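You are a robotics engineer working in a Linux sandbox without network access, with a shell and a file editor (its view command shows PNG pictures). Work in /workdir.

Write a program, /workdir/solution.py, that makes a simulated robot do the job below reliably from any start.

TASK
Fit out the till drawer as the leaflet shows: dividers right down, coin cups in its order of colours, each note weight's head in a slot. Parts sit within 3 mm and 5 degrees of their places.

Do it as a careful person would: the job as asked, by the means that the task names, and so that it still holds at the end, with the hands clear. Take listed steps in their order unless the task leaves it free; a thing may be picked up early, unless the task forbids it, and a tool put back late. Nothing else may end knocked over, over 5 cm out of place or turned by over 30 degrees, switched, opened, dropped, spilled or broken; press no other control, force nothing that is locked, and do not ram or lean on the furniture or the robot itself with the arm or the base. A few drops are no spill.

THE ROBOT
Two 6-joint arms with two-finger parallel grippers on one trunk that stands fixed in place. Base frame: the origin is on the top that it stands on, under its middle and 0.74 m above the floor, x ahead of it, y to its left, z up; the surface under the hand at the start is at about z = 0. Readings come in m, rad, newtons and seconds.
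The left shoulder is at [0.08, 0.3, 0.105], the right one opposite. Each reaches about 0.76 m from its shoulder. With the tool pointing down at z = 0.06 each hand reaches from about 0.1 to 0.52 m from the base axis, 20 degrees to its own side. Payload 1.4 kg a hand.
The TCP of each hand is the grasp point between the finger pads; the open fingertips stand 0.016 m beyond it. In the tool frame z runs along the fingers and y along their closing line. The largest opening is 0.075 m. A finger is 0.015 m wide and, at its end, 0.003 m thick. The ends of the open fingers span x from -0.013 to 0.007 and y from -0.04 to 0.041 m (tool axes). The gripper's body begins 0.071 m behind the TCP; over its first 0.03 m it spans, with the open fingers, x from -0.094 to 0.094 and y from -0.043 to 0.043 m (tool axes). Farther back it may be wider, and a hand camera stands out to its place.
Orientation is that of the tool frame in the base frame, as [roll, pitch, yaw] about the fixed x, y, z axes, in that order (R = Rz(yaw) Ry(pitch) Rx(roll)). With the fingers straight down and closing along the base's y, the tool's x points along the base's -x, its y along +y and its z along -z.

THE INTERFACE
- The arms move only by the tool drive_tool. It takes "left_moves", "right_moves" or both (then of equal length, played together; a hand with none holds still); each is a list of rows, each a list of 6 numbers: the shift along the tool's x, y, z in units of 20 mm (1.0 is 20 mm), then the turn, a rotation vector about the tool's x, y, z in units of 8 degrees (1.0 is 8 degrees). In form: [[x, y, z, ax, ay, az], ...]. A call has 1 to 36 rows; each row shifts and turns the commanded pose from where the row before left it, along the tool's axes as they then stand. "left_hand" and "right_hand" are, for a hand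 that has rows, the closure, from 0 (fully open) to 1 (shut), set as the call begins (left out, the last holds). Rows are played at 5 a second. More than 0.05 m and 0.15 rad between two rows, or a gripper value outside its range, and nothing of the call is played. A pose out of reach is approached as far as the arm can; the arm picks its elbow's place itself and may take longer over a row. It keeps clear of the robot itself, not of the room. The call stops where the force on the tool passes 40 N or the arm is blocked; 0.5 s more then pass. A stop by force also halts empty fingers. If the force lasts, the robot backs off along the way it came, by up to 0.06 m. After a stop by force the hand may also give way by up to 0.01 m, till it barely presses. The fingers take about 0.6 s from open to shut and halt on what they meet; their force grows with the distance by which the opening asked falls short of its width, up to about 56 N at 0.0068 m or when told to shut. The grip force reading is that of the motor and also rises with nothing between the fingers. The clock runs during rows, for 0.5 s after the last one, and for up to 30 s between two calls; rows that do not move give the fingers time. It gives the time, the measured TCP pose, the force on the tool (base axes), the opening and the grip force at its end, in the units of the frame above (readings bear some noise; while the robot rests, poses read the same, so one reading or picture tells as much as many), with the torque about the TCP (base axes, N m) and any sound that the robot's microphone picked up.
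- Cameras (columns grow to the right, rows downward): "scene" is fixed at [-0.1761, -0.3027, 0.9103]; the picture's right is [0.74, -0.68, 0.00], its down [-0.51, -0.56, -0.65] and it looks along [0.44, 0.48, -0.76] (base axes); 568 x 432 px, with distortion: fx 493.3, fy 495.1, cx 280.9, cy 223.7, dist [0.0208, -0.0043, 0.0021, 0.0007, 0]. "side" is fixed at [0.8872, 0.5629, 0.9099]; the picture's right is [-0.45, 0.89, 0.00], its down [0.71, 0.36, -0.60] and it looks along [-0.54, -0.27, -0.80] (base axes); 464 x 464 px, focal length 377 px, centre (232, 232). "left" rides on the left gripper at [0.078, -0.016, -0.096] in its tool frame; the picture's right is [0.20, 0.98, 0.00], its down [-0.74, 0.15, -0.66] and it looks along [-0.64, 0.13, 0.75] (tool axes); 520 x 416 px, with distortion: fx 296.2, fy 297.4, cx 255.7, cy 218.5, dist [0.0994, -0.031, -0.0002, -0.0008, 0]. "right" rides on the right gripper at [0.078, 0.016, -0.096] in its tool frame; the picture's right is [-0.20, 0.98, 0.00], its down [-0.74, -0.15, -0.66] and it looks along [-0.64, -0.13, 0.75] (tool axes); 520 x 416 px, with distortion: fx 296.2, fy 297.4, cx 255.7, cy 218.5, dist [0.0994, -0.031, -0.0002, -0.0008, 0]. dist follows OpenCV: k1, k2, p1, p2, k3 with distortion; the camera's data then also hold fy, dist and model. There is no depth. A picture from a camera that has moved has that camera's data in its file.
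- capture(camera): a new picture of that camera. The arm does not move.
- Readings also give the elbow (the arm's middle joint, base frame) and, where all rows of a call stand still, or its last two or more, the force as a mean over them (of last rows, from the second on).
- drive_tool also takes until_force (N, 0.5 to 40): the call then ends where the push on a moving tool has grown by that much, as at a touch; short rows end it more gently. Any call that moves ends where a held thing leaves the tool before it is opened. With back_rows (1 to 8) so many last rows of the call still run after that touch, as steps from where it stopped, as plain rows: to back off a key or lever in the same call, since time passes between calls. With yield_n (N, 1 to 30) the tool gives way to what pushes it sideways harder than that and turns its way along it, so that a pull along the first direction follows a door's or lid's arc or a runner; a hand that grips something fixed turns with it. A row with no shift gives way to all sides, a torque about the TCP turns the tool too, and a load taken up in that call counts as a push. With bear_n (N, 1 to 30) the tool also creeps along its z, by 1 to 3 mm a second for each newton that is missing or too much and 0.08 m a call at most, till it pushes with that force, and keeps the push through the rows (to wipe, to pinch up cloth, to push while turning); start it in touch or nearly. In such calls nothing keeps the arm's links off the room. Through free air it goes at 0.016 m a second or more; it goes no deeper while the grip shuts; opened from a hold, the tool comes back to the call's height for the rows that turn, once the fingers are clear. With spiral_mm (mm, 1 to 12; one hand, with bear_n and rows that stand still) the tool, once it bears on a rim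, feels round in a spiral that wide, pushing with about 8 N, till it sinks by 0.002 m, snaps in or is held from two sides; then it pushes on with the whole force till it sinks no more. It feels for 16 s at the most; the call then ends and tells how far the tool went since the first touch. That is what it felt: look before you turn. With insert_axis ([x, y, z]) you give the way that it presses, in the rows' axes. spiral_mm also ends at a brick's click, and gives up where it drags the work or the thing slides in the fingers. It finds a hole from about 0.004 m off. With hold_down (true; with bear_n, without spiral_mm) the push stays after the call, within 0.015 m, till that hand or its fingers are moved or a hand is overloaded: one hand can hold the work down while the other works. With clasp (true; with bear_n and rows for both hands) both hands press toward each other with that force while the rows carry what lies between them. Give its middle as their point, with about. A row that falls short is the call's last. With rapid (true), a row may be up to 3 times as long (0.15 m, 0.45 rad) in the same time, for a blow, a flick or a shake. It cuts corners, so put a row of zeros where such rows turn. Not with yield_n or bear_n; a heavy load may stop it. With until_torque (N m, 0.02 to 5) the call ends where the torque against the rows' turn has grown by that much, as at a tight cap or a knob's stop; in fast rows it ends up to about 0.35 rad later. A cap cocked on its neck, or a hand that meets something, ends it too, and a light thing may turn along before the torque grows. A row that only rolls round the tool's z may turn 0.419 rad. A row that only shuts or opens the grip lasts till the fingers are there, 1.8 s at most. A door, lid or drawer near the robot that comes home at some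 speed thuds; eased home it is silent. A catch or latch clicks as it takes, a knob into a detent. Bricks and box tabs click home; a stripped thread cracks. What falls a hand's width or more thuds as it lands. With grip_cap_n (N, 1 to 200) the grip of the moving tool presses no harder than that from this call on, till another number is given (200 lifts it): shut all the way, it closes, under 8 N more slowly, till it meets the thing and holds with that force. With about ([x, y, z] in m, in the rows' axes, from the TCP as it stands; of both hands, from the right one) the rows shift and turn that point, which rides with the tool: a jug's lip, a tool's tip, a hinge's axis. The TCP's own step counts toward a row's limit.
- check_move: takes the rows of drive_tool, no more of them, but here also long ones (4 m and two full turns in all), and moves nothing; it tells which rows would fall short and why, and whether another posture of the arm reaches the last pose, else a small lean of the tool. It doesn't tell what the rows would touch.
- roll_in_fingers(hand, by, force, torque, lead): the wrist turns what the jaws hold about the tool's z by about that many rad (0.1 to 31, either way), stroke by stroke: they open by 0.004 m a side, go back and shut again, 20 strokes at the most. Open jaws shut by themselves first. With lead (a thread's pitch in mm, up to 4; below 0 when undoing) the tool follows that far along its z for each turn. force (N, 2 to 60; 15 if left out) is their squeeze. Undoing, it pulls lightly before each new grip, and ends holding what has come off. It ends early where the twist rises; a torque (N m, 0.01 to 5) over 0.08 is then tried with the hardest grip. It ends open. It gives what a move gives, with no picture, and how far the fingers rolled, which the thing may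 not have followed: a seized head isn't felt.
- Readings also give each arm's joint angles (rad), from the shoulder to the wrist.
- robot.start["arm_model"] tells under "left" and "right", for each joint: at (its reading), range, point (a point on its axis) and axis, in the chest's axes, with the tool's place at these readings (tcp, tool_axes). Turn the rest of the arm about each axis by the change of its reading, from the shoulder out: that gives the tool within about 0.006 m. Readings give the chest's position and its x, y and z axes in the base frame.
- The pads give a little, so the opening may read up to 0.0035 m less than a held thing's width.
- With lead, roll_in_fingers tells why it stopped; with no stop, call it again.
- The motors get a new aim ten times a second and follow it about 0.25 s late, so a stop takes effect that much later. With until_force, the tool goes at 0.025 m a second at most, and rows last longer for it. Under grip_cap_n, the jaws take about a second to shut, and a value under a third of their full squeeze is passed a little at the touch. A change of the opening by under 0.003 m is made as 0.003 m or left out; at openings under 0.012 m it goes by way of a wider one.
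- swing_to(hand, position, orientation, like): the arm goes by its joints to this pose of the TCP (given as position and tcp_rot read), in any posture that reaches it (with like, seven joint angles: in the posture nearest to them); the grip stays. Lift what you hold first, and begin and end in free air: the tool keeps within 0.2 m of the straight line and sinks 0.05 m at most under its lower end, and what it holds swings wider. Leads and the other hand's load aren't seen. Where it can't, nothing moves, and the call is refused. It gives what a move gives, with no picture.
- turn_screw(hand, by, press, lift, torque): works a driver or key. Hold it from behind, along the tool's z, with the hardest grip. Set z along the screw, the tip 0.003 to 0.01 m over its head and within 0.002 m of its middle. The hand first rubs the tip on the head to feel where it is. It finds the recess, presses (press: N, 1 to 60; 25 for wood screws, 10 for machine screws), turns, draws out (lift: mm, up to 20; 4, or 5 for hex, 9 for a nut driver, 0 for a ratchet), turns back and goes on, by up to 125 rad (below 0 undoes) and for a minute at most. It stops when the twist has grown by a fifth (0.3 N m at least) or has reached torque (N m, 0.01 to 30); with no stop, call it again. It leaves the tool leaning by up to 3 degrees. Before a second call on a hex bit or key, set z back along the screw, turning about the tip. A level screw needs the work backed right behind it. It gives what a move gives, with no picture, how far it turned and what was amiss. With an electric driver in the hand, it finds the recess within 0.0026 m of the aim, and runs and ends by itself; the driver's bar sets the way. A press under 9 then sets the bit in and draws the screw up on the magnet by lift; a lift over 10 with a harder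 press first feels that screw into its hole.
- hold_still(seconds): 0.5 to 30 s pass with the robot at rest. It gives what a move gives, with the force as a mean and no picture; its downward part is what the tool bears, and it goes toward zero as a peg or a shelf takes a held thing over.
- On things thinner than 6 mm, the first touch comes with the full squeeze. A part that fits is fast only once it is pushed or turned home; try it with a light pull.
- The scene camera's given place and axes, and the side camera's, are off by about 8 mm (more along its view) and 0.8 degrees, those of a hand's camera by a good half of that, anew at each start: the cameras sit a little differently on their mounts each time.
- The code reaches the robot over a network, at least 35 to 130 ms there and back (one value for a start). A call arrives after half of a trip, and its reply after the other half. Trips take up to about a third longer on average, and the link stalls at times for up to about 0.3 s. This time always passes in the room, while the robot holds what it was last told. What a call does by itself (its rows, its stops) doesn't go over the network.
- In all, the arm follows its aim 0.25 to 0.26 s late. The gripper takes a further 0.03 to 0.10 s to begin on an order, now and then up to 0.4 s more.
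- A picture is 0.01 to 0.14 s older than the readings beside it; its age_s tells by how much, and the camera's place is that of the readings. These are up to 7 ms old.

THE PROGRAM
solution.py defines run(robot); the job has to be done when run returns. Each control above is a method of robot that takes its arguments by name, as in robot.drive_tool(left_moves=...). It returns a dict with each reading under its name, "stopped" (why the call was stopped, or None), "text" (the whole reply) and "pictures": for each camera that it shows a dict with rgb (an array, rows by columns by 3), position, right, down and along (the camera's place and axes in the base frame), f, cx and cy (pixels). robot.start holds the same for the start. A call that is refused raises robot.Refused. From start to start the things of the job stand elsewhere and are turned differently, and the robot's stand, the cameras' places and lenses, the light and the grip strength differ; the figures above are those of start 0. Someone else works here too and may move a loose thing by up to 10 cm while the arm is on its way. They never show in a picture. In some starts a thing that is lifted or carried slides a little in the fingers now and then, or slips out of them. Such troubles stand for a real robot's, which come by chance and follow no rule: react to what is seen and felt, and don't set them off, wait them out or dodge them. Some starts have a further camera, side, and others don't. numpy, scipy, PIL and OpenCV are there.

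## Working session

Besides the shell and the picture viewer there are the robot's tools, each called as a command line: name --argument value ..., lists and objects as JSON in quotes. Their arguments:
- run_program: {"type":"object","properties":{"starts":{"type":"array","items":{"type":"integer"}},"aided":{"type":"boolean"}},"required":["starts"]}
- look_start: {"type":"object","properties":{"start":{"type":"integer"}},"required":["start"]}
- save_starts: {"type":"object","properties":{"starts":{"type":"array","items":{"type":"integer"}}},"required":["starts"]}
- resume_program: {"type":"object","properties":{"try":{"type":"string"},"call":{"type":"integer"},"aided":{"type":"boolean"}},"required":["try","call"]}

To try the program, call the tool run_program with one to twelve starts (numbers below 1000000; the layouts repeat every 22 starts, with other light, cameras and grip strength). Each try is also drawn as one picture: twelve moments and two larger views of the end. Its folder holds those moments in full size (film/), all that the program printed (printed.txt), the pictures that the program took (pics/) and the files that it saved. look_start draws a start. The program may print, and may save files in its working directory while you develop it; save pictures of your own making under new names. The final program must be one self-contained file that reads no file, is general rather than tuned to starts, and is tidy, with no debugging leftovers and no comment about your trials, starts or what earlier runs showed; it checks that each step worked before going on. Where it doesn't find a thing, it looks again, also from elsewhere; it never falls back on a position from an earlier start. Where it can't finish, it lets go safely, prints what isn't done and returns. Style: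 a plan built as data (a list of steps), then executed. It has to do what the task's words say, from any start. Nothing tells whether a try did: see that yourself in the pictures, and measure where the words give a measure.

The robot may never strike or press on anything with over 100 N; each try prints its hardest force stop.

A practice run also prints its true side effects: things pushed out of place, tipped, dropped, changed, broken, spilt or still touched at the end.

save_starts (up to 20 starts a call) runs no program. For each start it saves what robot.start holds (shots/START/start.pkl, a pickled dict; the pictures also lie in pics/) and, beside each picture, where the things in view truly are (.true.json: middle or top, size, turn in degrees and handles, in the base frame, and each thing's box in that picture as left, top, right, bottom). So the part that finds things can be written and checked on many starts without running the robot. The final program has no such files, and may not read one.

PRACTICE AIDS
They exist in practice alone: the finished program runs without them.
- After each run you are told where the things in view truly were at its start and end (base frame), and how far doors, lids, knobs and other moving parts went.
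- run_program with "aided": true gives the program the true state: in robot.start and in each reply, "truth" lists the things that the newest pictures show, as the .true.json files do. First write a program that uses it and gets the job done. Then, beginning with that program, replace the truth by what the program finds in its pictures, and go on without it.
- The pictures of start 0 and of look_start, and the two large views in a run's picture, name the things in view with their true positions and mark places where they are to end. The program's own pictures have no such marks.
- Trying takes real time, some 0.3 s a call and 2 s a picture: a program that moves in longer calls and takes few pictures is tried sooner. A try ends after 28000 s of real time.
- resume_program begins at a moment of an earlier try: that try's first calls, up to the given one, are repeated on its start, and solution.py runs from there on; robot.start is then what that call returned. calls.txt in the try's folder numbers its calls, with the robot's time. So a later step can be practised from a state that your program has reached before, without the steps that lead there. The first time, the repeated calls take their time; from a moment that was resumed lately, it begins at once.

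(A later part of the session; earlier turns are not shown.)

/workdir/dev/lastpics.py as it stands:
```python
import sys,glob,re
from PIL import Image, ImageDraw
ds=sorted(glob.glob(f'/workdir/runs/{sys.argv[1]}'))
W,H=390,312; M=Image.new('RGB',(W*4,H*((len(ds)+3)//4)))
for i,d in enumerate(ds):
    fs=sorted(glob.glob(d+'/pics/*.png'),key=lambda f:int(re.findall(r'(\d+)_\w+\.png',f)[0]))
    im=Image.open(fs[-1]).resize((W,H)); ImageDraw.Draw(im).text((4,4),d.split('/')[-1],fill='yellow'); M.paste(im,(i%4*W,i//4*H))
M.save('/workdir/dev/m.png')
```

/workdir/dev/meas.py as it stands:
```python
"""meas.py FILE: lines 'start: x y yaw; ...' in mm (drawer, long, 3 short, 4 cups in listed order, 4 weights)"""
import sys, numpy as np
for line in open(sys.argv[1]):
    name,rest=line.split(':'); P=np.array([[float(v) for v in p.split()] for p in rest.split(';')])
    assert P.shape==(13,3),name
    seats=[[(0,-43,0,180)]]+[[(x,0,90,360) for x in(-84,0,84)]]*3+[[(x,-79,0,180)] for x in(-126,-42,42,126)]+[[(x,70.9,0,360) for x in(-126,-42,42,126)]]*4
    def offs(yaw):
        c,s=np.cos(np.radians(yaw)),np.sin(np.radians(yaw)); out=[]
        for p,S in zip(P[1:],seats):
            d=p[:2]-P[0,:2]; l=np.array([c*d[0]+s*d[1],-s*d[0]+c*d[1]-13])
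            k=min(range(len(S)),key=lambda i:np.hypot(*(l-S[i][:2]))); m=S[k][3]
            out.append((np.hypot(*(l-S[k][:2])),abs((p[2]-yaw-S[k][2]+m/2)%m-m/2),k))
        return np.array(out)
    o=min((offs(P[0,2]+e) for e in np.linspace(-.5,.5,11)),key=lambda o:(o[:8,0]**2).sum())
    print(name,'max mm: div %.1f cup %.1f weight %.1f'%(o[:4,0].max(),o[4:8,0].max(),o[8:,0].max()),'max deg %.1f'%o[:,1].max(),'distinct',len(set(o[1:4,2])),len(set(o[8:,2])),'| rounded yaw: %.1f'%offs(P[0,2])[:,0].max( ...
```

View /workdir/dev/m_ends.png

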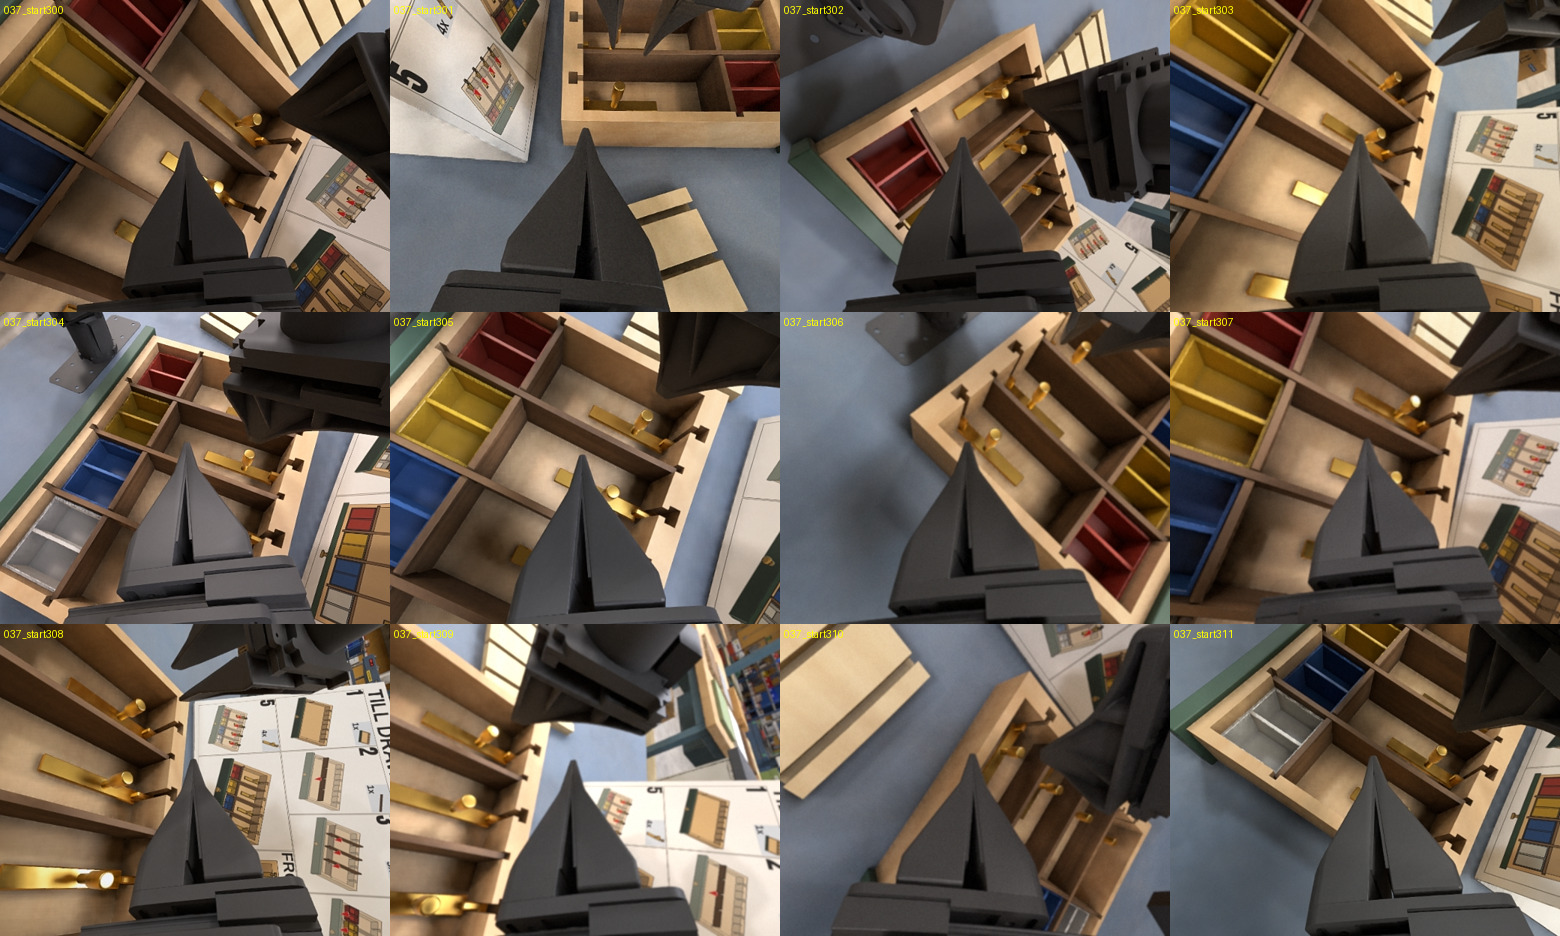

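View /workdir/dev/m.png

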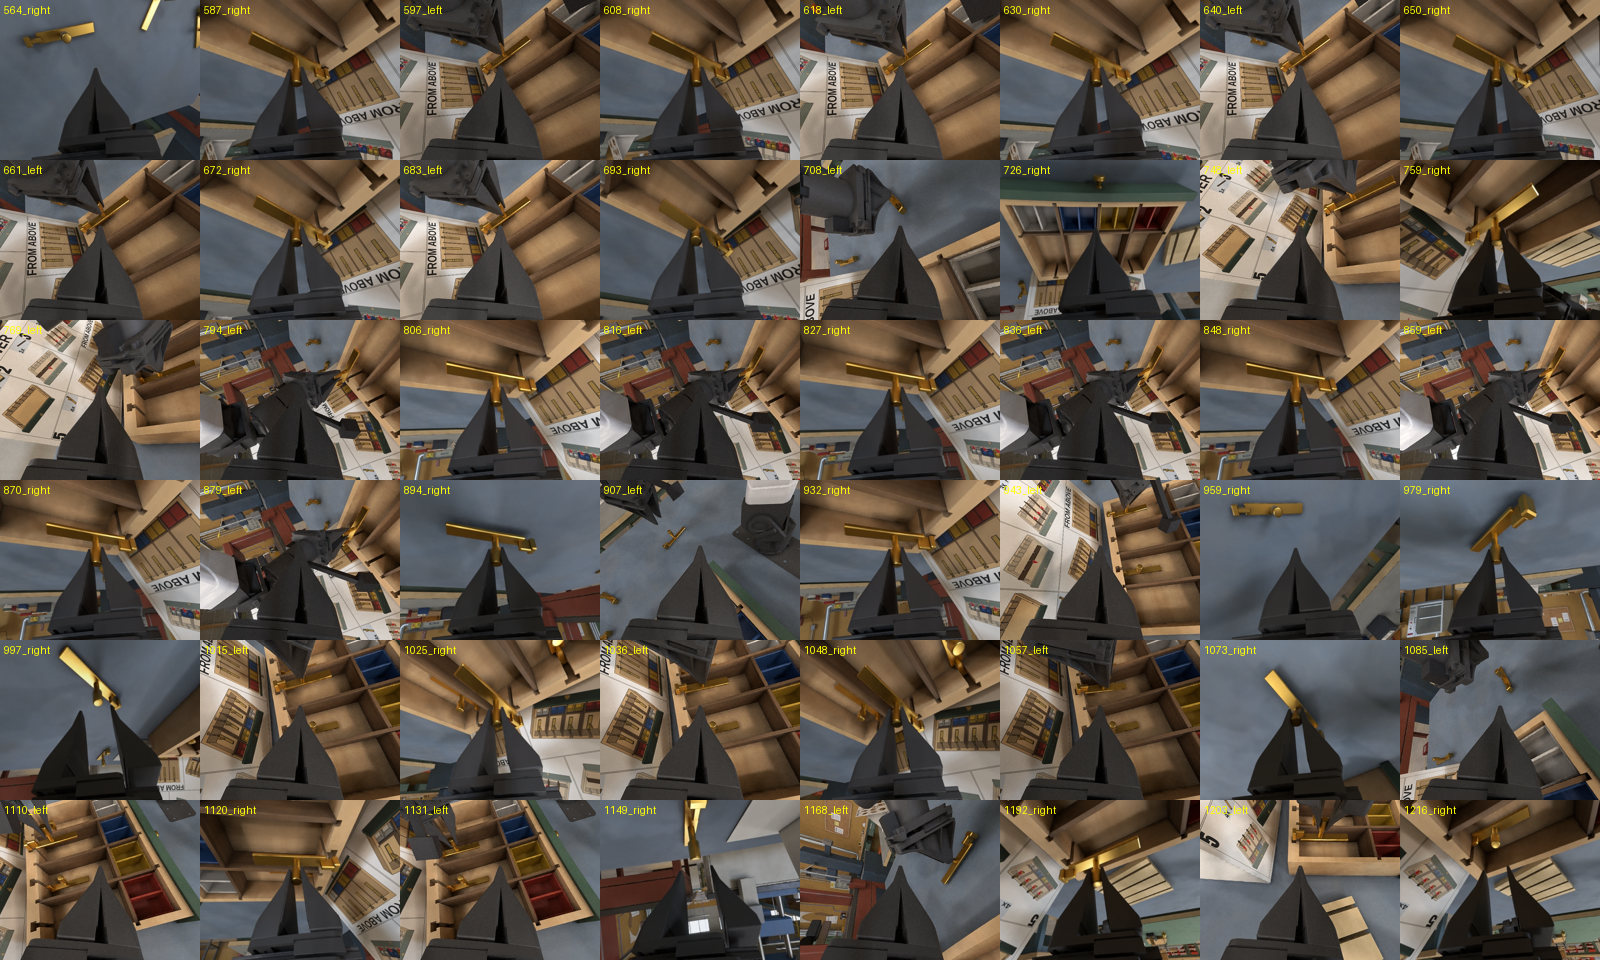

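run_program --starts '[312,313,314,315,316,317,318,319,320,321]' --aided false

```text
start 312: the program ran to its end; ended at 1698 s after 795 calls; force stops 0; side effects: none; picture: runs/038_start312/film.png
truly, at the start (base frame, m): till drawer middle [0.314, 0.322, 0.033], turned 179.0 degrees; long divider middle [0.282, 0.678, 0.029], turned 15.0 degrees; short divider middle [0.295, 0.63, 0.029], turned 15.0 degrees; short divider middle [0.308, 0.582, 0.029], turned 15.0 degrees; short divider middle [0.321, 0.533, 0.029], turned 15.0 degrees; coin cup middle [0.36, -0.165, 0.019], turned -12.0 degrees; coin cup middle [0.225, 0.039, 0.019], turned -26.0 degrees; coin cup middle [0.232, -0.136, 0.019], turned 137.0 degrees; coin cup middle [0.373, 0.003, 0.019], turned -87.0 degrees; note weight middle [0.402, 0.102, 0.021], turned -87.0 degrees; note weight middle [0.555, 0.022, 0.021], turned -72.0 degrees; note weight middle [0.567, -0.052, 0.021], turned -102.0 degrees; note weight middle [0.549, -0.138, 0.021], turned -107.0 degrees; till drawer leaflet middle [0.677, 0.312, 0.133], turned -91.0 degrees; divider rack middle [0.301, 0.606, 0.009], turned -75.0 degrees
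truly, at the end (base frame, m): till drawer middle [0.314, 0.322, 0.033], turned 179.0 degrees; long divider middle [0.314, 0.351, 0.031], turned -1.0 degrees; short divider middle [0.23, 0.309, 0.031], turned -90.0 degrees; short divider middle [0.398, 0.308, 0.031], turned -90.0 degrees; short divider middle [0.314, 0.309, 0.031], turned -91.0 degrees; coin cup middle [0.441, 0.387, 0.027], turned 179.0 degrees; coin cup middle [0.356, 0.387, 0.027], turned 179.0 degrees; coin cup middle [0.273, 0.388, 0.027], turned -1.0 degrees; coin cup middle [0.189, 0.389, 0.027], turned -1.0 degrees; note weight middle [0.356, 0.237, 0.029], turned 178.0 degrees; note weight middle [0.187, 0.239, 0.029], turned 179.0 degrees; note weight middle [0.272, 0.238, 0.029], turned 179.0 degrees; note weight middle [0.439, 0.236, 0.029], turned -179.0 degrees; divider rack middle [0.301, 0.606, 0.009], turned -75.0 degrees
the note weights: the note weight cannot be fitted with this grip; trying again
The drawer is fitted out.

start 313: the program ran to its end; ended at 1418 s after 687 calls; force stops 0; side effects: none; picture: runs/038_start313/film.png
truly, at the start (base frame, m): till drawer middle [0.301, 0.051, 0.033], turned -94.0 degrees; long divider middle [0.3, 0.47, 0.029], turned 24.0 degrees; short divider middle [0.321, 0.425, 0.029], turned 24.0 degrees; short divider middle [0.341, 0.379, 0.029], turned 24.0 degrees; short divider middle [0.361, 0.333, 0.029], turned 24.0 degrees; coin cup middle [0.362, -0.372, 0.019], turned -15.0 degrees; coin cup middle [0.179, -0.231, 0.019], turned 137.0 degrees; coin cup middle [0.231, -0.394, 0.019], turned 57.0 degrees; coin cup middle [0.283, -0.204, 0.019], turned -86.0 degrees; note weight middle [0.536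, -0.183, 0.021], turned -95.0 degrees; note weight middle [0.431, -0.248, 0.021], turned 99.0 degrees; note weight middle [0.497, -0.31, 0.021], turned -97.0 degrees; note weight middle [0.546, -0.431, 0.021], turned -41.0 degrees; divider rack middle [0.331, 0.402, 0.009], turned -66.0 degrees; till drawer leaflet middle [0.624, 0.078, 0.133], turned -93.0 degrees
truly, at the end (base frame, m): till drawer middle [0.301, 0.051, 0.033], turned -94.0 degrees; long divider middle [0.271, 0.053, 0.031], turned -94.0 degrees; short divider middle [0.32, 0.134, 0.031], turned -4.0 degrees; short divider middle [0.314, 0.05, 0.031], turned -4.0 degrees; short divider middle [0.308, -0.034, 0.031], turned -4.0 degrees; coin cup middle [0.244, 0.182, 0.027], turned 86.0 degrees; coin cup middle [0.238, 0.097, 0.027], turned -94.0 degrees; coin cup middle [0.233, 0.013, 0.027], turned 86.0 degrees; coin cup middle [0.227, -0.07, 0.027], turned -94.0 degrees; note weight middle [0.388, 0.087, 0.029], turned -94.0 degrees; note weight middle [0.382, 0.003, 0.029], turned -93.0 degrees; note weight middle [0.377, -0.081, 0.029], turned -93.0 degrees; note weight middle [0.394, 0.171, 0.029], turned -95.0 degrees; divider rack middle [0.331, 0.402, 0.009], turned -66.0 degrees
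the coin cups: the yellow cup slipped out of the right hand; trying again
The drawer is fitted out.

start 314: the program ran to its end; ended at 1600 s after 766 calls; force stops 0; side effects: none; picture: runs/038_start314/film.png
truly, at the start (base frame, m): till drawer middle [0.269, 0.061, 0.033], turned -95.0 degrees; long divider middle [0.33, 0.471, 0.029], turned 5.0 degrees; short divider middle [0.334, 0.421, 0.029], turned 5.0 degrees; short divider middle [0.339, 0.372, 0.029], turned 5.0 degrees; short divider middle [0.344, 0.322, 0.029], turned 5.0 degrees; coin cup middle [0.376, -0.342, 0.019], turned -155.0 degrees; coin cup middle [0.171, -0.229, 0.019], turned -73.0 degrees; coin cup middle [0.265, -0.368, 0.019], turned -83.0 degrees; coin cup middle [0.282, -0.201, 0.019], turned -92.0 degrees; note weight middle [0.482, -0.163, 0.021], turned 90.0 degrees; note weight middle [0.502, -0.228, 0.021], turned -75.0 degrees; note weight middle [0.539, -0.301, 0.021], turned -69.0 degrees; note weight middle [0.499, -0.43, 0.021], turned -120.0 degrees; divider rack middle [0.337, 0.397, 0.009], turned -85.0 degrees; till drawer leaflet middle [0.606, 0.112, 0.133], turned -86.0 degrees
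truly, at the end (base frame, m): till drawer middle [0.269, 0.061, 0.033], turned -95.0 degrees; long divider middle [0.239, 0.064, 0.031], turned -95.0 degrees; short divider middle [0.274, -0.024, 0.031], turned -5.0 degrees; short divider middle [0.282, 0.06, 0.031], turned -5.0 degrees; short divider middle [0.29, 0.143, 0.031], turned -5.0 degrees; coin cup middle [0.215, 0.194, 0.027], turned 84.0 degrees; coin cup middle [0.206, 0.108, 0.027], turned -95.0 degrees; coin cup middle [0.2, 0.025, 0.027], turned -96.0 degrees; coin cup middle [0.192, -0.058, 0.027], turned -96.0 degrees; note weight middle [0.365, 0.178, 0.029], turned -95.0 degrees; note weight middle [0.341, -0.072, 0.029], turned -95.0 degrees; note weight middle [0.357, 0.096, 0.029], turned -96.0 degrees; note weight middle [0.349, 0.013, 0.029], turned -96.0 degrees; divider rack middle [0.337, 0.397, 0.009], turned -84.0 degrees
The drawer is fitted out.

start 315: the program ran to its end; ended at 1473 s after 673 calls; force stops 0; side effects: none; picture: runs/038_start315/film.png
truly, at the start (base frame, m): till drawer middle [0.274, 0.136, 0.033], turned -90.0 degrees; long divider middle [0.29, 0.575, 0.029], turned 16.0 degrees; short divider middle [0.303, 0.527, 0.029], turned 16.0 degrees; short divider middle [0.317, 0.478, 0.029], turned 16.0 degrees; short divider middle [0.331, 0.43, 0.029], turned 16.0 degrees; coin cup middle [0.369, -0.263, 0.019], turned 177.0 degrees; coin cup middle [0.107, -0.13, 0.019], turned 105.0 degrees; coin cup middle [0.224, -0.273, 0.019], turned -81.0 degrees; coin cup middle [0.273, -0.118, 0.019], turned 54.0 degrees; note weight middle [0.425, -0.105, 0.021], turned -83.0 degrees; note weight middle [0.551, -0.1, 0.021],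 turned -73.0 degrees; note weight middle [0.41, -0.188, 0.021], turned -95.0 degrees; note weight middle [0.455, -0.319, 0.021], turned -162.0 degrees; till drawer leaflet middle [0.549, 0.156, 0.133], turned -90.0 degrees; divider rack middle [0.31, 0.503, 0.009], turned -74.0 degrees
truly, at the end (base frame, m): till drawer middle [0.274, 0.137, 0.033], turned -90.0 degrees; long divider middle [0.244, 0.136, 0.031], turned -90.0 degrees; short divider middle [0.287, 0.053, 0.031], turned 0.0 degrees; short divider middle [0.287, 0.137, 0.031], turned 0.0 degrees; short divider middle [0.287, 0.22, 0.031], turned 0.0 degrees; coin cup middle [0.208, 0.261, 0.027], turned 90.0 degrees; coin cup middle [0.209, 0.179, 0.027], turned -90.0 degrees; coin cup middle [0.209, 0.095, 0.027], turned -90.0 degrees; coin cup middle [0.209, 0.01, 0.027], turned 90.0 degrees; note weight middle [0.358, 0.178, 0.029], turned -90.0 degrees; note weight middle [0.358, 0.262, 0.029], turned -90.0 degrees; note weight middle [0.358, 0.01, 0.029], turned -90.0 degrees; note weight middle [0.358, 0.095, 0.029], turned -90.0 degrees; divider rack middle [0.31, 0.503, 0.009], turned -74.0 degrees
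The drawer is fitted out.

start 316: the program ran to its end; ended at 1447 s after 671 calls; force stops 0; side effects: none; picture: runs/038_start316/film.png
truly, at the start (base frame, m): till drawer middle [0.304, -0.13, 0.033], turned -88.0 degrees; long divider middle [0.326, 0.26, 0.029], turned 15.0 degrees; short divider middle [0.339, 0.212, 0.029], turned 15.0 degrees; short divider middle [0.352, 0.163, 0.029], turned 15.0 degrees; short divider middle [0.365, 0.115, 0.029], turned 15.0 degrees; coin cup middle [0.336, -0.609, 0.019], turned 99.0 degrees; coin cup middle [0.118, -0.494, 0.019], turned 168.0 degrees; coin cup middle [0.053, -0.619, 0.019], turned 47.0 degrees; coin cup middle [0.22, -0.372, 0.019], turned -173.0 degrees; note weight middle [0.519, -0.465, 0.021], turned 0.0 degrees; note weight middle [0.449, -0.356, 0.021], turned 102.0 degrees; note weight middle [0.418, -0.451, 0.021], turned -11.0 degrees; note weight middle [0.452, -0.639, 0.021], turned -134.0 degrees; divider rack middle [0.345, 0.188, 0.009], turned -75.0 degrees; till drawer leaflet middle [0.607, -0.096, 0.133], turned -89.0 degrees
truly, at the end (base frame, m): till drawer middle [0.304, -0.129, 0.033], turned -88.0 degrees; long divider middle [0.274, -0.13, 0.031], turned -88.0 degrees; short divider middle [0.314, -0.045, 0.031], turned 2.0 degrees; short divider middle [0.32, -0.213, 0.031], turned 2.0 degrees; short divider middle [0.317, -0.129, 0.031], turned 2.0 degrees; coin cup middle [0.234, -0.006, 0.027], turned 92.0 degrees; coin cup middle [0.236, -0.09, 0.027], turned -88.0 degrees; coin cup middle [0.238, -0.174, 0.027], turned 92.0 degrees; coin cup middle [0.242, -0.257, 0.027], turned -89.0 degrees; note weight middle [0.385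, -0.001, 0.029], turned -88.0 degrees; note weight middle [0.387, -0.086, 0.029], turned -88.0 degrees; note weight middle [0.391, -0.254, 0.029], turned -88.0 degrees; note weight middle [0.389, -0.17, 0.029], turned -88.0 degrees; divider rack middle [0.345, 0.188, 0.009], turned -75.0 degrees
The drawer is fitted out.

start 317: the program ran to its end; ended at 1506 s after 700 calls; force stops 0; side effects: none; picture: runs/038_start317/film.png
truly, at the start (base frame, m): till drawer middle [0.3, 0.161, 0.033], turned -95.0 degrees; long divider middle [0.366, 0.59, 0.029], turned -7.0 degrees; short divider middle [0.36, 0.54, 0.029], turned -7.0 degrees; short divider middle [0.353, 0.491, 0.029], turned -7.0 degrees; short divider middle [0.347, 0.441, 0.029], turned -7.0 degrees; coin cup middle [0.383, -0.343, 0.019], turned -152.0 degrees; coin cup middle [0.153, -0.123, 0.019], turned -69.0 degrees; coin cup middle [0.241, -0.284, 0.019], turned -125.0 degrees; coin cup middle [0.263, -0.166, 0.019], turned -95.0 degrees; note weight middle [0.448, -0.083, 0.021], turned 76.0 degrees; note weight middle [0.425, -0.139, 0.021], turned -91.0 degrees; note weight middle [0.374, -0.209, 0.021], turned 82.0 degrees; note weight middle [0.545, -0.238, 0.021], turned 173.0 degrees; divider rack middle [0.357, 0.516, 0.009], turned -97.0 degrees
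truly, at the end (base frame, m): till drawer middle [0.299, 0.161, 0.033], turned -95.0 degrees; long divider middle [0.269, 0.163, 0.031], turned -95.0 degrees; short divider middle [0.304, 0.076, 0.031], turned -5.0 degrees; short divider middle [0.312, 0.159, 0.031], turned -5.0 degrees; short divider middle [0.319, 0.243, 0.031], turned -5.0 degrees; coin cup middle [0.245, 0.292, 0.027], turned -95.0 degrees; coin cup middle [0.236, 0.208, 0.027], turned -95.0 degrees; coin cup middle [0.23, 0.124, 0.027], turned -95.0 degrees; coin cup middle [0.222, 0.041, 0.027], turned -95.0 degrees; note weight middle [0.394, 0.278, 0.029], turned -95.0 degrees; note weight middle [0.372, 0.029, 0.029], turned -97.0 degrees; note weight middle [0.386, 0.195, 0.029], turned -95.0 degrees; note weight middle [0.379, 0.112, 0.029], turned -96.0 degrees; divider rack middle [0.357, 0.516, 0.009], turned -97.0 degrees
the note weights: the note weight slipped out of the right hand; trying again
The drawer is fitted out.

start 318: the program ran to its end; ended at 1376 s after 648 calls; force stops 0; side effects: none; picture: runs/038_start318/film.png
truly, at the start (base frame, m): till drawer middle [0.332, 0.326, 0.033], turned -7.0 degrees; long divider middle [0.27, 0.685, 0.029], turned 1.0 degrees; short divider middle [0.271, 0.635, 0.029], turned 1.0 degrees; short divider middle [0.271, 0.585, 0.029], turned 1.0 degrees; short divider middle [0.272, 0.535, 0.029], turned 1.0 degrees; coin cup middle [0.463, -0.12, 0.019], turned -133.0 degrees; coin cup middle [0.18, 0.003, 0.019], turned -83.0 degrees; coin cup middle [0.351, -0.135, 0.019], turned 161.0 degrees; coin cup middle [0.295, 0.033, 0.019], turned -16.0 degrees; note weight middle [0.493, 0.062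, 0.021], turned -59.0 degrees; note weight middle [0.437, 0.13, 0.021], turned -91.0 degrees; note weight middle [0.454, -0.034, 0.021], turned -83.0 degrees; note weight middle [0.598, -0.128, 0.021], turned 74.0 degrees; till drawer leaflet middle [0.669, 0.253, 0.133], turned -94.0 degrees; divider rack middle [0.271, 0.61, 0.009], turned -89.0 degrees
truly, at the end (base frame, m): till drawer middle [0.332, 0.326, 0.033], turned -7.0 degrees; long divider middle [0.328, 0.297, 0.031], turned -7.0 degrees; short divider middle [0.416, 0.33, 0.031], turned 84.0 degrees; short divider middle [0.249, 0.349, 0.031], turned 83.0 degrees; short divider middle [0.333, 0.339, 0.031], turned 83.0 degrees; coin cup middle [0.198, 0.275, 0.027], turned -7.0 degrees; coin cup middle [0.282, 0.266, 0.027], turned 173.0 degrees; coin cup middle [0.367, 0.257, 0.027], turned 174.0 degrees; coin cup middle [0.449, 0.246, 0.027], turned 173.0 degrees; note weight middle [0.384, 0.405, 0.029], turned -6.0 degrees; note weight middle [0.301, 0.415, 0.029], turned -5.0 degrees; note weight middle [0.468, 0.396, 0.029], turned -5.0 degrees; note weight middle [0.216, 0.425, 0.029], turned -7.0 degrees; divider rack middle [0.271, 0.61, 0.009], turned -89.0 degrees
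The drawer is fitted out.

start 319: the program ran to its end; ended at 1185 s after 572 calls; force stops 0; side effects: none; picture: runs/038_start319/film.png
truly, at the start (base frame, m): till drawer middle [0.267, 0.002, 0.033], turned -82.0 degrees; long divider middle [0.259, 0.411, 0.029], turned -7.0 degrees; short divider middle [0.253, 0.362, 0.029], turned -7.0 degrees; short divider middle [0.246, 0.312, 0.029], turned -7.0 degrees; short divider middle [0.24, 0.263, 0.029], turned -7.0 degrees; coin cup middle [0.29, -0.448, 0.019], turned -28.0 degrees; coin cup middle [0.026, -0.133, 0.019], turned -100.0 degrees; coin cup middle [0.111, -0.489, 0.019], turned 80.0 degrees; coin cup middle [0.246, -0.273, 0.019], turned 163.0 degrees; note weight middle [0.434, -0.252, 0.021], turned -91.0 degrees; note weight middle [0.361, -0.362, 0.021], turned -107.0 degrees; note weight middle [0.513, -0.371, 0.021], turned 133.0 degrees; note weight middle [0.433, -0.49, 0.021], turned 95.0 degrees; divider rack middle [0.249, 0.337, 0.009], turned -97.0 degrees; till drawer leaflet middle [0.563, 0.011, 0.133], turned -87.0 degrees
truly, at the end (base frame, m): till drawer middle [0.267, 0.002, 0.033], turned -82.0 degrees; long divider middle [0.237, -0.002, 0.031], turned -82.0 degrees; short divider middle [0.268, 0.087, 0.031], turned 8.0 degrees; short divider middle [0.28, 0.004, 0.031], turned 8.0 degrees; short divider middle [0.291, -0.079, 0.031], turned 8.0 degrees; coin cup middle [0.183, 0.117, 0.027], turned 98.0 degrees; coin cup middle [0.195, 0.035, 0.027], turned -82.0 degrees; coin cup middle [0.207, -0.049, 0.027], turned 98.0 degrees; coin cup middle [0.22, -0.132, 0.027], turned 98.0 degrees; note weight middle [0.356, -0.027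, 0.029], turned -82.0 degrees; note weight middle [0.368, -0.11, 0.029], turned -82.0 degrees; note weight middle [0.332, 0.139, 0.029], turned -82.0 degrees; note weight middle [0.344, 0.056, 0.029], turned -82.0 degrees; divider rack middle [0.249, 0.337, 0.009], turned -97.0 degrees
The drawer is fitted out.

start 320: the program ran to its end; ended at 1459 s after 688 calls; force stops 0; side effects: none; picture: runs/038_start320/film.png
truly, at the start (base frame, m): till drawer middle [0.383, 0.31, 0.033], turned -88.0 degrees; long divider middle [0.253, 0.707, 0.029], turned 12.0 degrees; short divider middle [0.263, 0.658, 0.029], turned 12.0 degrees; short divider middle [0.274, 0.609, 0.029], turned 12.0 degrees; short divider middle [0.284, 0.56, 0.029], turned 12.0 degrees; coin cup middle [0.354, -0.109, 0.019], turned -109.0 degrees; coin cup middle [0.148, 0.041, 0.019], turned -52.0 degrees; coin cup middle [0.129, -0.092, 0.019], turned -137.0 degrees; coin cup middle [0.345, 0.048, 0.019], turned -113.0 degrees; note weight middle [0.473, 0.065, 0.021], turned -82.0 degrees; note weight middle [0.526, -0.004, 0.021], turned -98.0 degrees; note weight middle [0.485, -0.057, 0.021], turned -103.0 degrees; note weight middle [0.627, -0.163, 0.021], turned -34.0 degrees; till drawer leaflet middle [0.672, 0.25, 0.133], turned -87.0 degrees; divider rack middle [0.268, 0.634, 0.009], turned -78.0 degrees
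truly, at the end (base frame, m): till drawer middle [0.383, 0.31, 0.033], turned -88.0 degrees; long divider middle [0.353, 0.309, 0.031], turned -88.0 degrees; short divider middle [0.399, 0.227, 0.031], turned 2.0 degrees; short divider middle [0.393, 0.394, 0.031], turned 2.0 degrees; short divider middle [0.396, 0.311, 0.031], turned 2.0 degrees; coin cup middle [0.313, 0.433, 0.027], turned -88.0 degrees; coin cup middle [0.316, 0.349, 0.027], turned 92.0 degrees; coin cup middle [0.318, 0.266, 0.027], turned -87.0 degrees; coin cup middle [0.322, 0.182, 0.027], turned -88.0 degrees; note weight middle [0.469, 0.271, 0.029], turned -87.0 degrees; note weight middle [0.466, 0.355, 0.029], turned -87.0 degrees; note weight middle [0.473, 0.187, 0.029], turned -88.0 degrees; note weight middle [0.462, 0.439, 0.029], turned -88.0 degrees; divider rack middle [0.268, 0.634, 0.009], turned -78.0 degrees
the note weights: the note weight slipped out of the right hand; trying again
The drawer is fitted out.

start 321: the program ran to its end; ended at 1707 s after 772 calls; force stops 0; side effects: none; picture: runs/038_start321/film.png
truly, at the start (base frame, m): till drawer middle [0.328, 0.165, 0.033], turned -91.0 degrees; long divider middle [0.358, 0.561, 0.029], turned -4.0 degrees; short divider middle [0.354, 0.511, 0.029], turned -4.0 degrees; short divider middle [0.351, 0.461, 0.029], turned -4.0 degrees; short divider middle [0.347, 0.411, 0.029], turned -4.0 degrees; coin cup middle [0.281, -0.276, 0.019], turned 36.0 degrees; coin cup middle [0.107, -0.147, 0.019], turned -116.0 degrees; coin cup middle [0.166, -0.271, 0.019], turned -63.0 degrees; coin cup middle [0.28, -0.085, 0.019], turned -151.0 degrees; note weight middle [0.434,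 -0.092, 0.021], turned -81.0 degrees; note weight middle [0.321, -0.176, 0.021], turned -78.0 degrees; note weight middle [0.543, -0.184, 0.021], turned 127.0 degrees; note weight middle [0.379, -0.293, 0.021], turned -6.0 degrees; divider rack middle [0.353, 0.486, 0.009], turned -94.0 degrees; till drawer leaflet middle [0.626, 0.117, 0.133], turned -87.0 degrees
truly, at the end (base frame, m): till drawer middle [0.328, 0.165, 0.033], turned -91.0 degrees; long divider middle [0.298, 0.165, 0.031], turned -91.0 degrees; short divider middle [0.34, 0.081, 0.031], turned -1.0 degrees; short divider middle [0.341, 0.165, 0.031], turned -1.0 degrees; short divider middle [0.342, 0.249, 0.031], turned -1.0 degrees; coin cup middle [0.263, 0.291, 0.027], turned -91.0 degrees; coin cup middle [0.262, 0.208, 0.027], turned -91.0 degrees; coin cup middle [0.262, 0.124, 0.027], turned 89.0 degrees; coin cup middle [0.261, 0.04, 0.027], turned -91.0 degrees; note weight middle [0.413, 0.207, 0.029], turned -91.0 degrees; note weight middle [0.411, 0.039, 0.029], turned -91.0 degrees; note weight middle [0.412, 0.122, 0.029], turned -90.0 degrees; note weight middle [0.414, 0.29, 0.029], turned -92.0 degrees; divider rack middle [0.353, 0.486, 0.009], turned -94.0 degrees
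The drawer is fitted out.
```

```bash
cd /workdir && cmp solution.py runs/038_start321/solution.py && echo "solution.py is the file that was run" && cat > dev/e038.txt <<'EOF'
312: 314 322 179;314 351 -1;230 309 -90;398 308 -90;314 309 -91;441 387 179;356 387 179;273 388 -1;189 389 -1;356 237 178;187 239 179;272 238 179;439 236 -179
313: 301 51 -94;271 53 -94;320 134 -4;314 50 -4;308 -34 -4;244 182 86;238 97 -94;233 13 86;227 -70 -94;388 87 -94;382 3 -93;377 -81 -93;394 171 -95
314: 269 61 -95;239 64 -95;274 -24 -5;282 60 -5;290 143 -5;215 194 84;206 108 -95;200 25 -96;192 -58 -96;365 178 -95;341 -72 -95;357 96 -96;349 13 -96
315: 274 137 -90;244 136 -90;287 53 0;287 137 0;287 220 0;208 261 90;209 179 -90;209 95 -90;209 10 90;358 178 -90;358 262 -90;358 10 -90;358 95 -90
316: 304 -129 -88;274 -130 -88;314 -45 2;320 -213 2;317 -129 2;234 -6 92;236 -90 -88;238 -174 92;242 -257 -89;385 -1 -88;387 -86 -88;391 -254 -88;389 -170 -88
317: 299 161 -95;269 163 -95;304 76 -5;312 159 -5;319 243 -5;245 292 -95;236 208 -95;230 124 -95;222 41 -95;394 278 -95;372 29 -97;386 195 -95;379 112 -96
318: 332 326 -7;328 297 -7;416 330 84;249 349 83;333 339 83;198 275 -7;282 266 173;367 257 174;449 246 173;384 405 -6;301 415 -5;468 396 -5;216 425 -7
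319: 267 2 -82;237 -2 -82;268 87 8;280 4 8;291 -79 8;183 117 98;195 35 -82;207 -49 98;220 -132 98;356 -27 -82;368 -110 -82;332 139 -82;344 56 -82
320: 383 310 -88;353 309 -88;399 227 2;393 394 2;396 311 2;313 433 -88;316 349 92;318 266 -87;322 182 -88;469 271 -87;466 355 -87;473 187 -88;462 439 -88
321: 328 165 -91;298 165 -91;340 81 -1;341 165 -1;342 249 -1;263 291 -91;262 208 -91;262 124 89;261 40 -91;413 207 -91;411 39 -91;412 122 -90;414 290 -92
EOF
python dev/meas.py dev/e038.txt; cat runs/03[78]_*/printed.txt | sort | uniq -c; grep -nE "truth|open\(|pickle|imread|TODO|debug|^import|^from|print\(" solution.py; python dev/lastpics.py '038_*'
```

```text
solution.py is the file that was run
312 max mm: div 1.0 cup 0.9 weight 1.0 max deg 1.5 distinct 3 4 | rounded yaw: 1.7
313 max mm: div 0.4 cup 0.9 weight 1.0 max deg 1.1 distinct 3 4 | rounded yaw: 1.2
314 max mm: div 0.5 cup 1.5 weight 1.6 max deg 0.7 distinct 3 4 | rounded yaw: 1.9
315 max mm: div 1.2 cup 1.8 weight 1.6 max deg 0.3 distinct 3 4 | rounded yaw: 2.0
316 max mm: div 0.5 cup 1.7 weight 2.4 max deg 1.0 distinct 3 4 | rounded yaw: 2.4
317 max mm: div 0.9 cup 1.1 weight 1.3 max deg 2.0 distinct 3 4 | rounded yaw: 1.3
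318 max mm: div 1.2 cup 1.6 weight 1.6 max deg 1.6 distinct 3 4 | rounded yaw: 2.2
319 max mm: div 0.9 cup 1.1 weight 0.7 max deg 0.2 distinct 3 4 | rounded yaw: 1.3
320 max mm: div 0.5 cup 0.8 weight 1.5 max deg 0.9 distinct 3 4 | rounded yaw: 1.8
321 max mm: div 0.3 cup 0.6 weight 1.0 max deg 1.5 distinct 3 4 | rounded yaw: 2.0
     22 The drawer is fitted out.
      1 the coin cups: the blue cup is not where it was; trying again
      1 the coin cups: the drawer is not seen; trying again
      1 the coin cups: the red cup is not where it was; trying again
      3 the coin cups: the red cup slipped out of the left hand; trying again
      1 the coin cups: the yellow cup slipped out of the right hand; trying again
      3 the note weights: the note weight cannot be fitted with this grip; trying again
      2 the note weights: the note weight did not go in; trying again
      2 the note weights: the note weight slipped out of the right hand; trying again
8:import contextlib
9:import copy
10:import itertools
11:from collections import namedtuple
13:import cv2
14:import numpy as np
15:from scipy.spatial.transform import Rotation
2334:            print(f"{title}: {trouble}; trying again")
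2346:        print("The drawer is fitted out.")
2348:        print(f"Not done: {', '.join(left)} ({trouble}).")
```

View /workdir/dev/m.png

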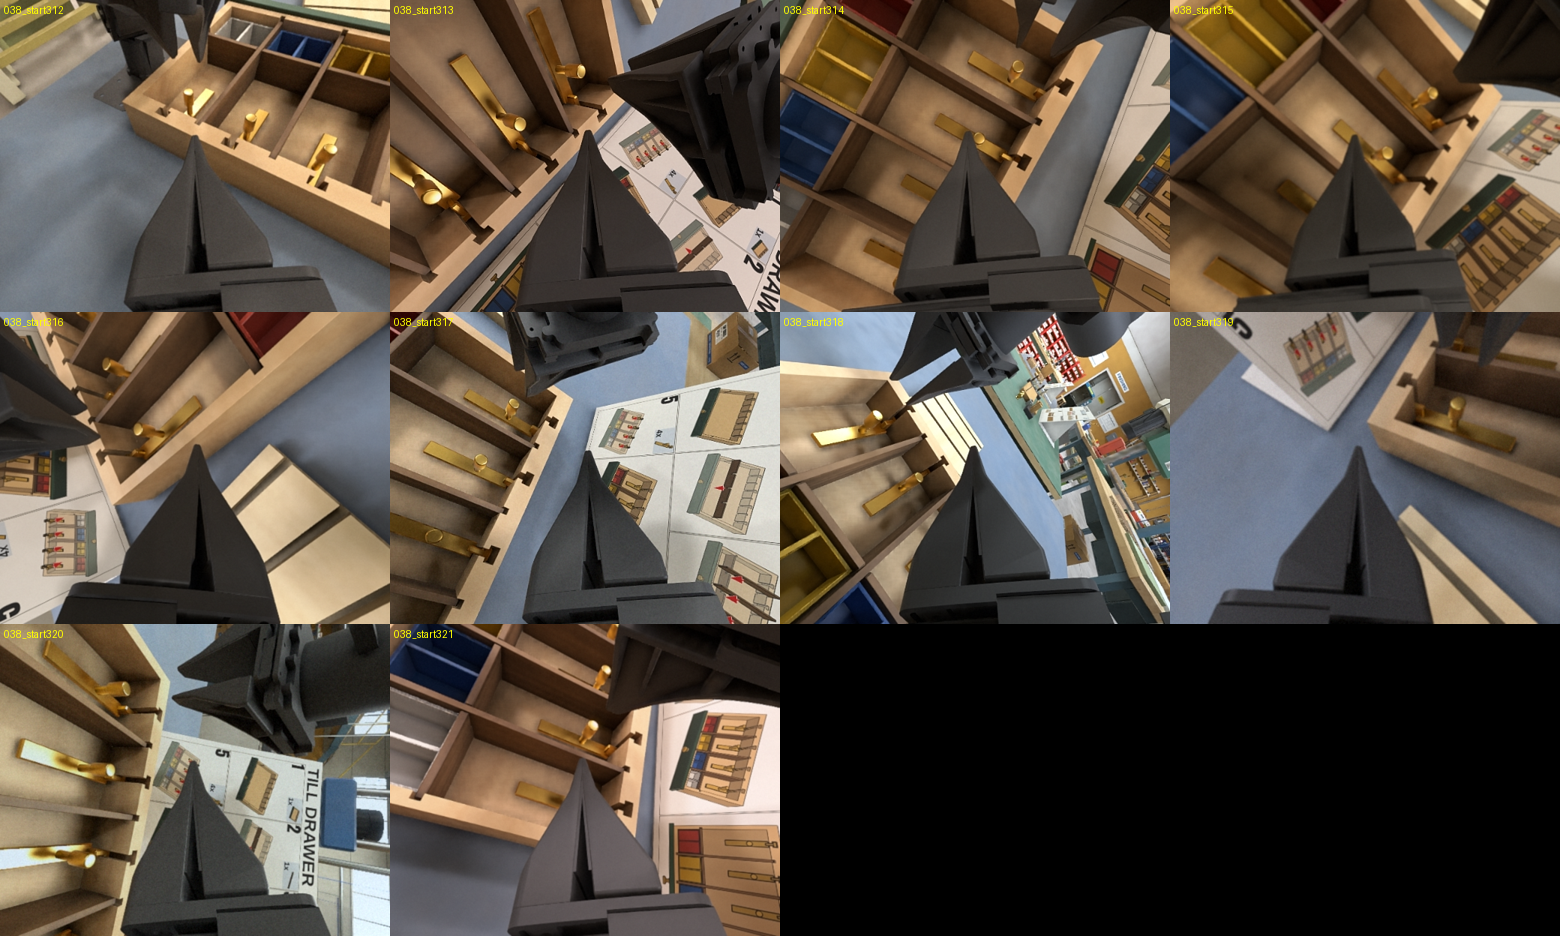

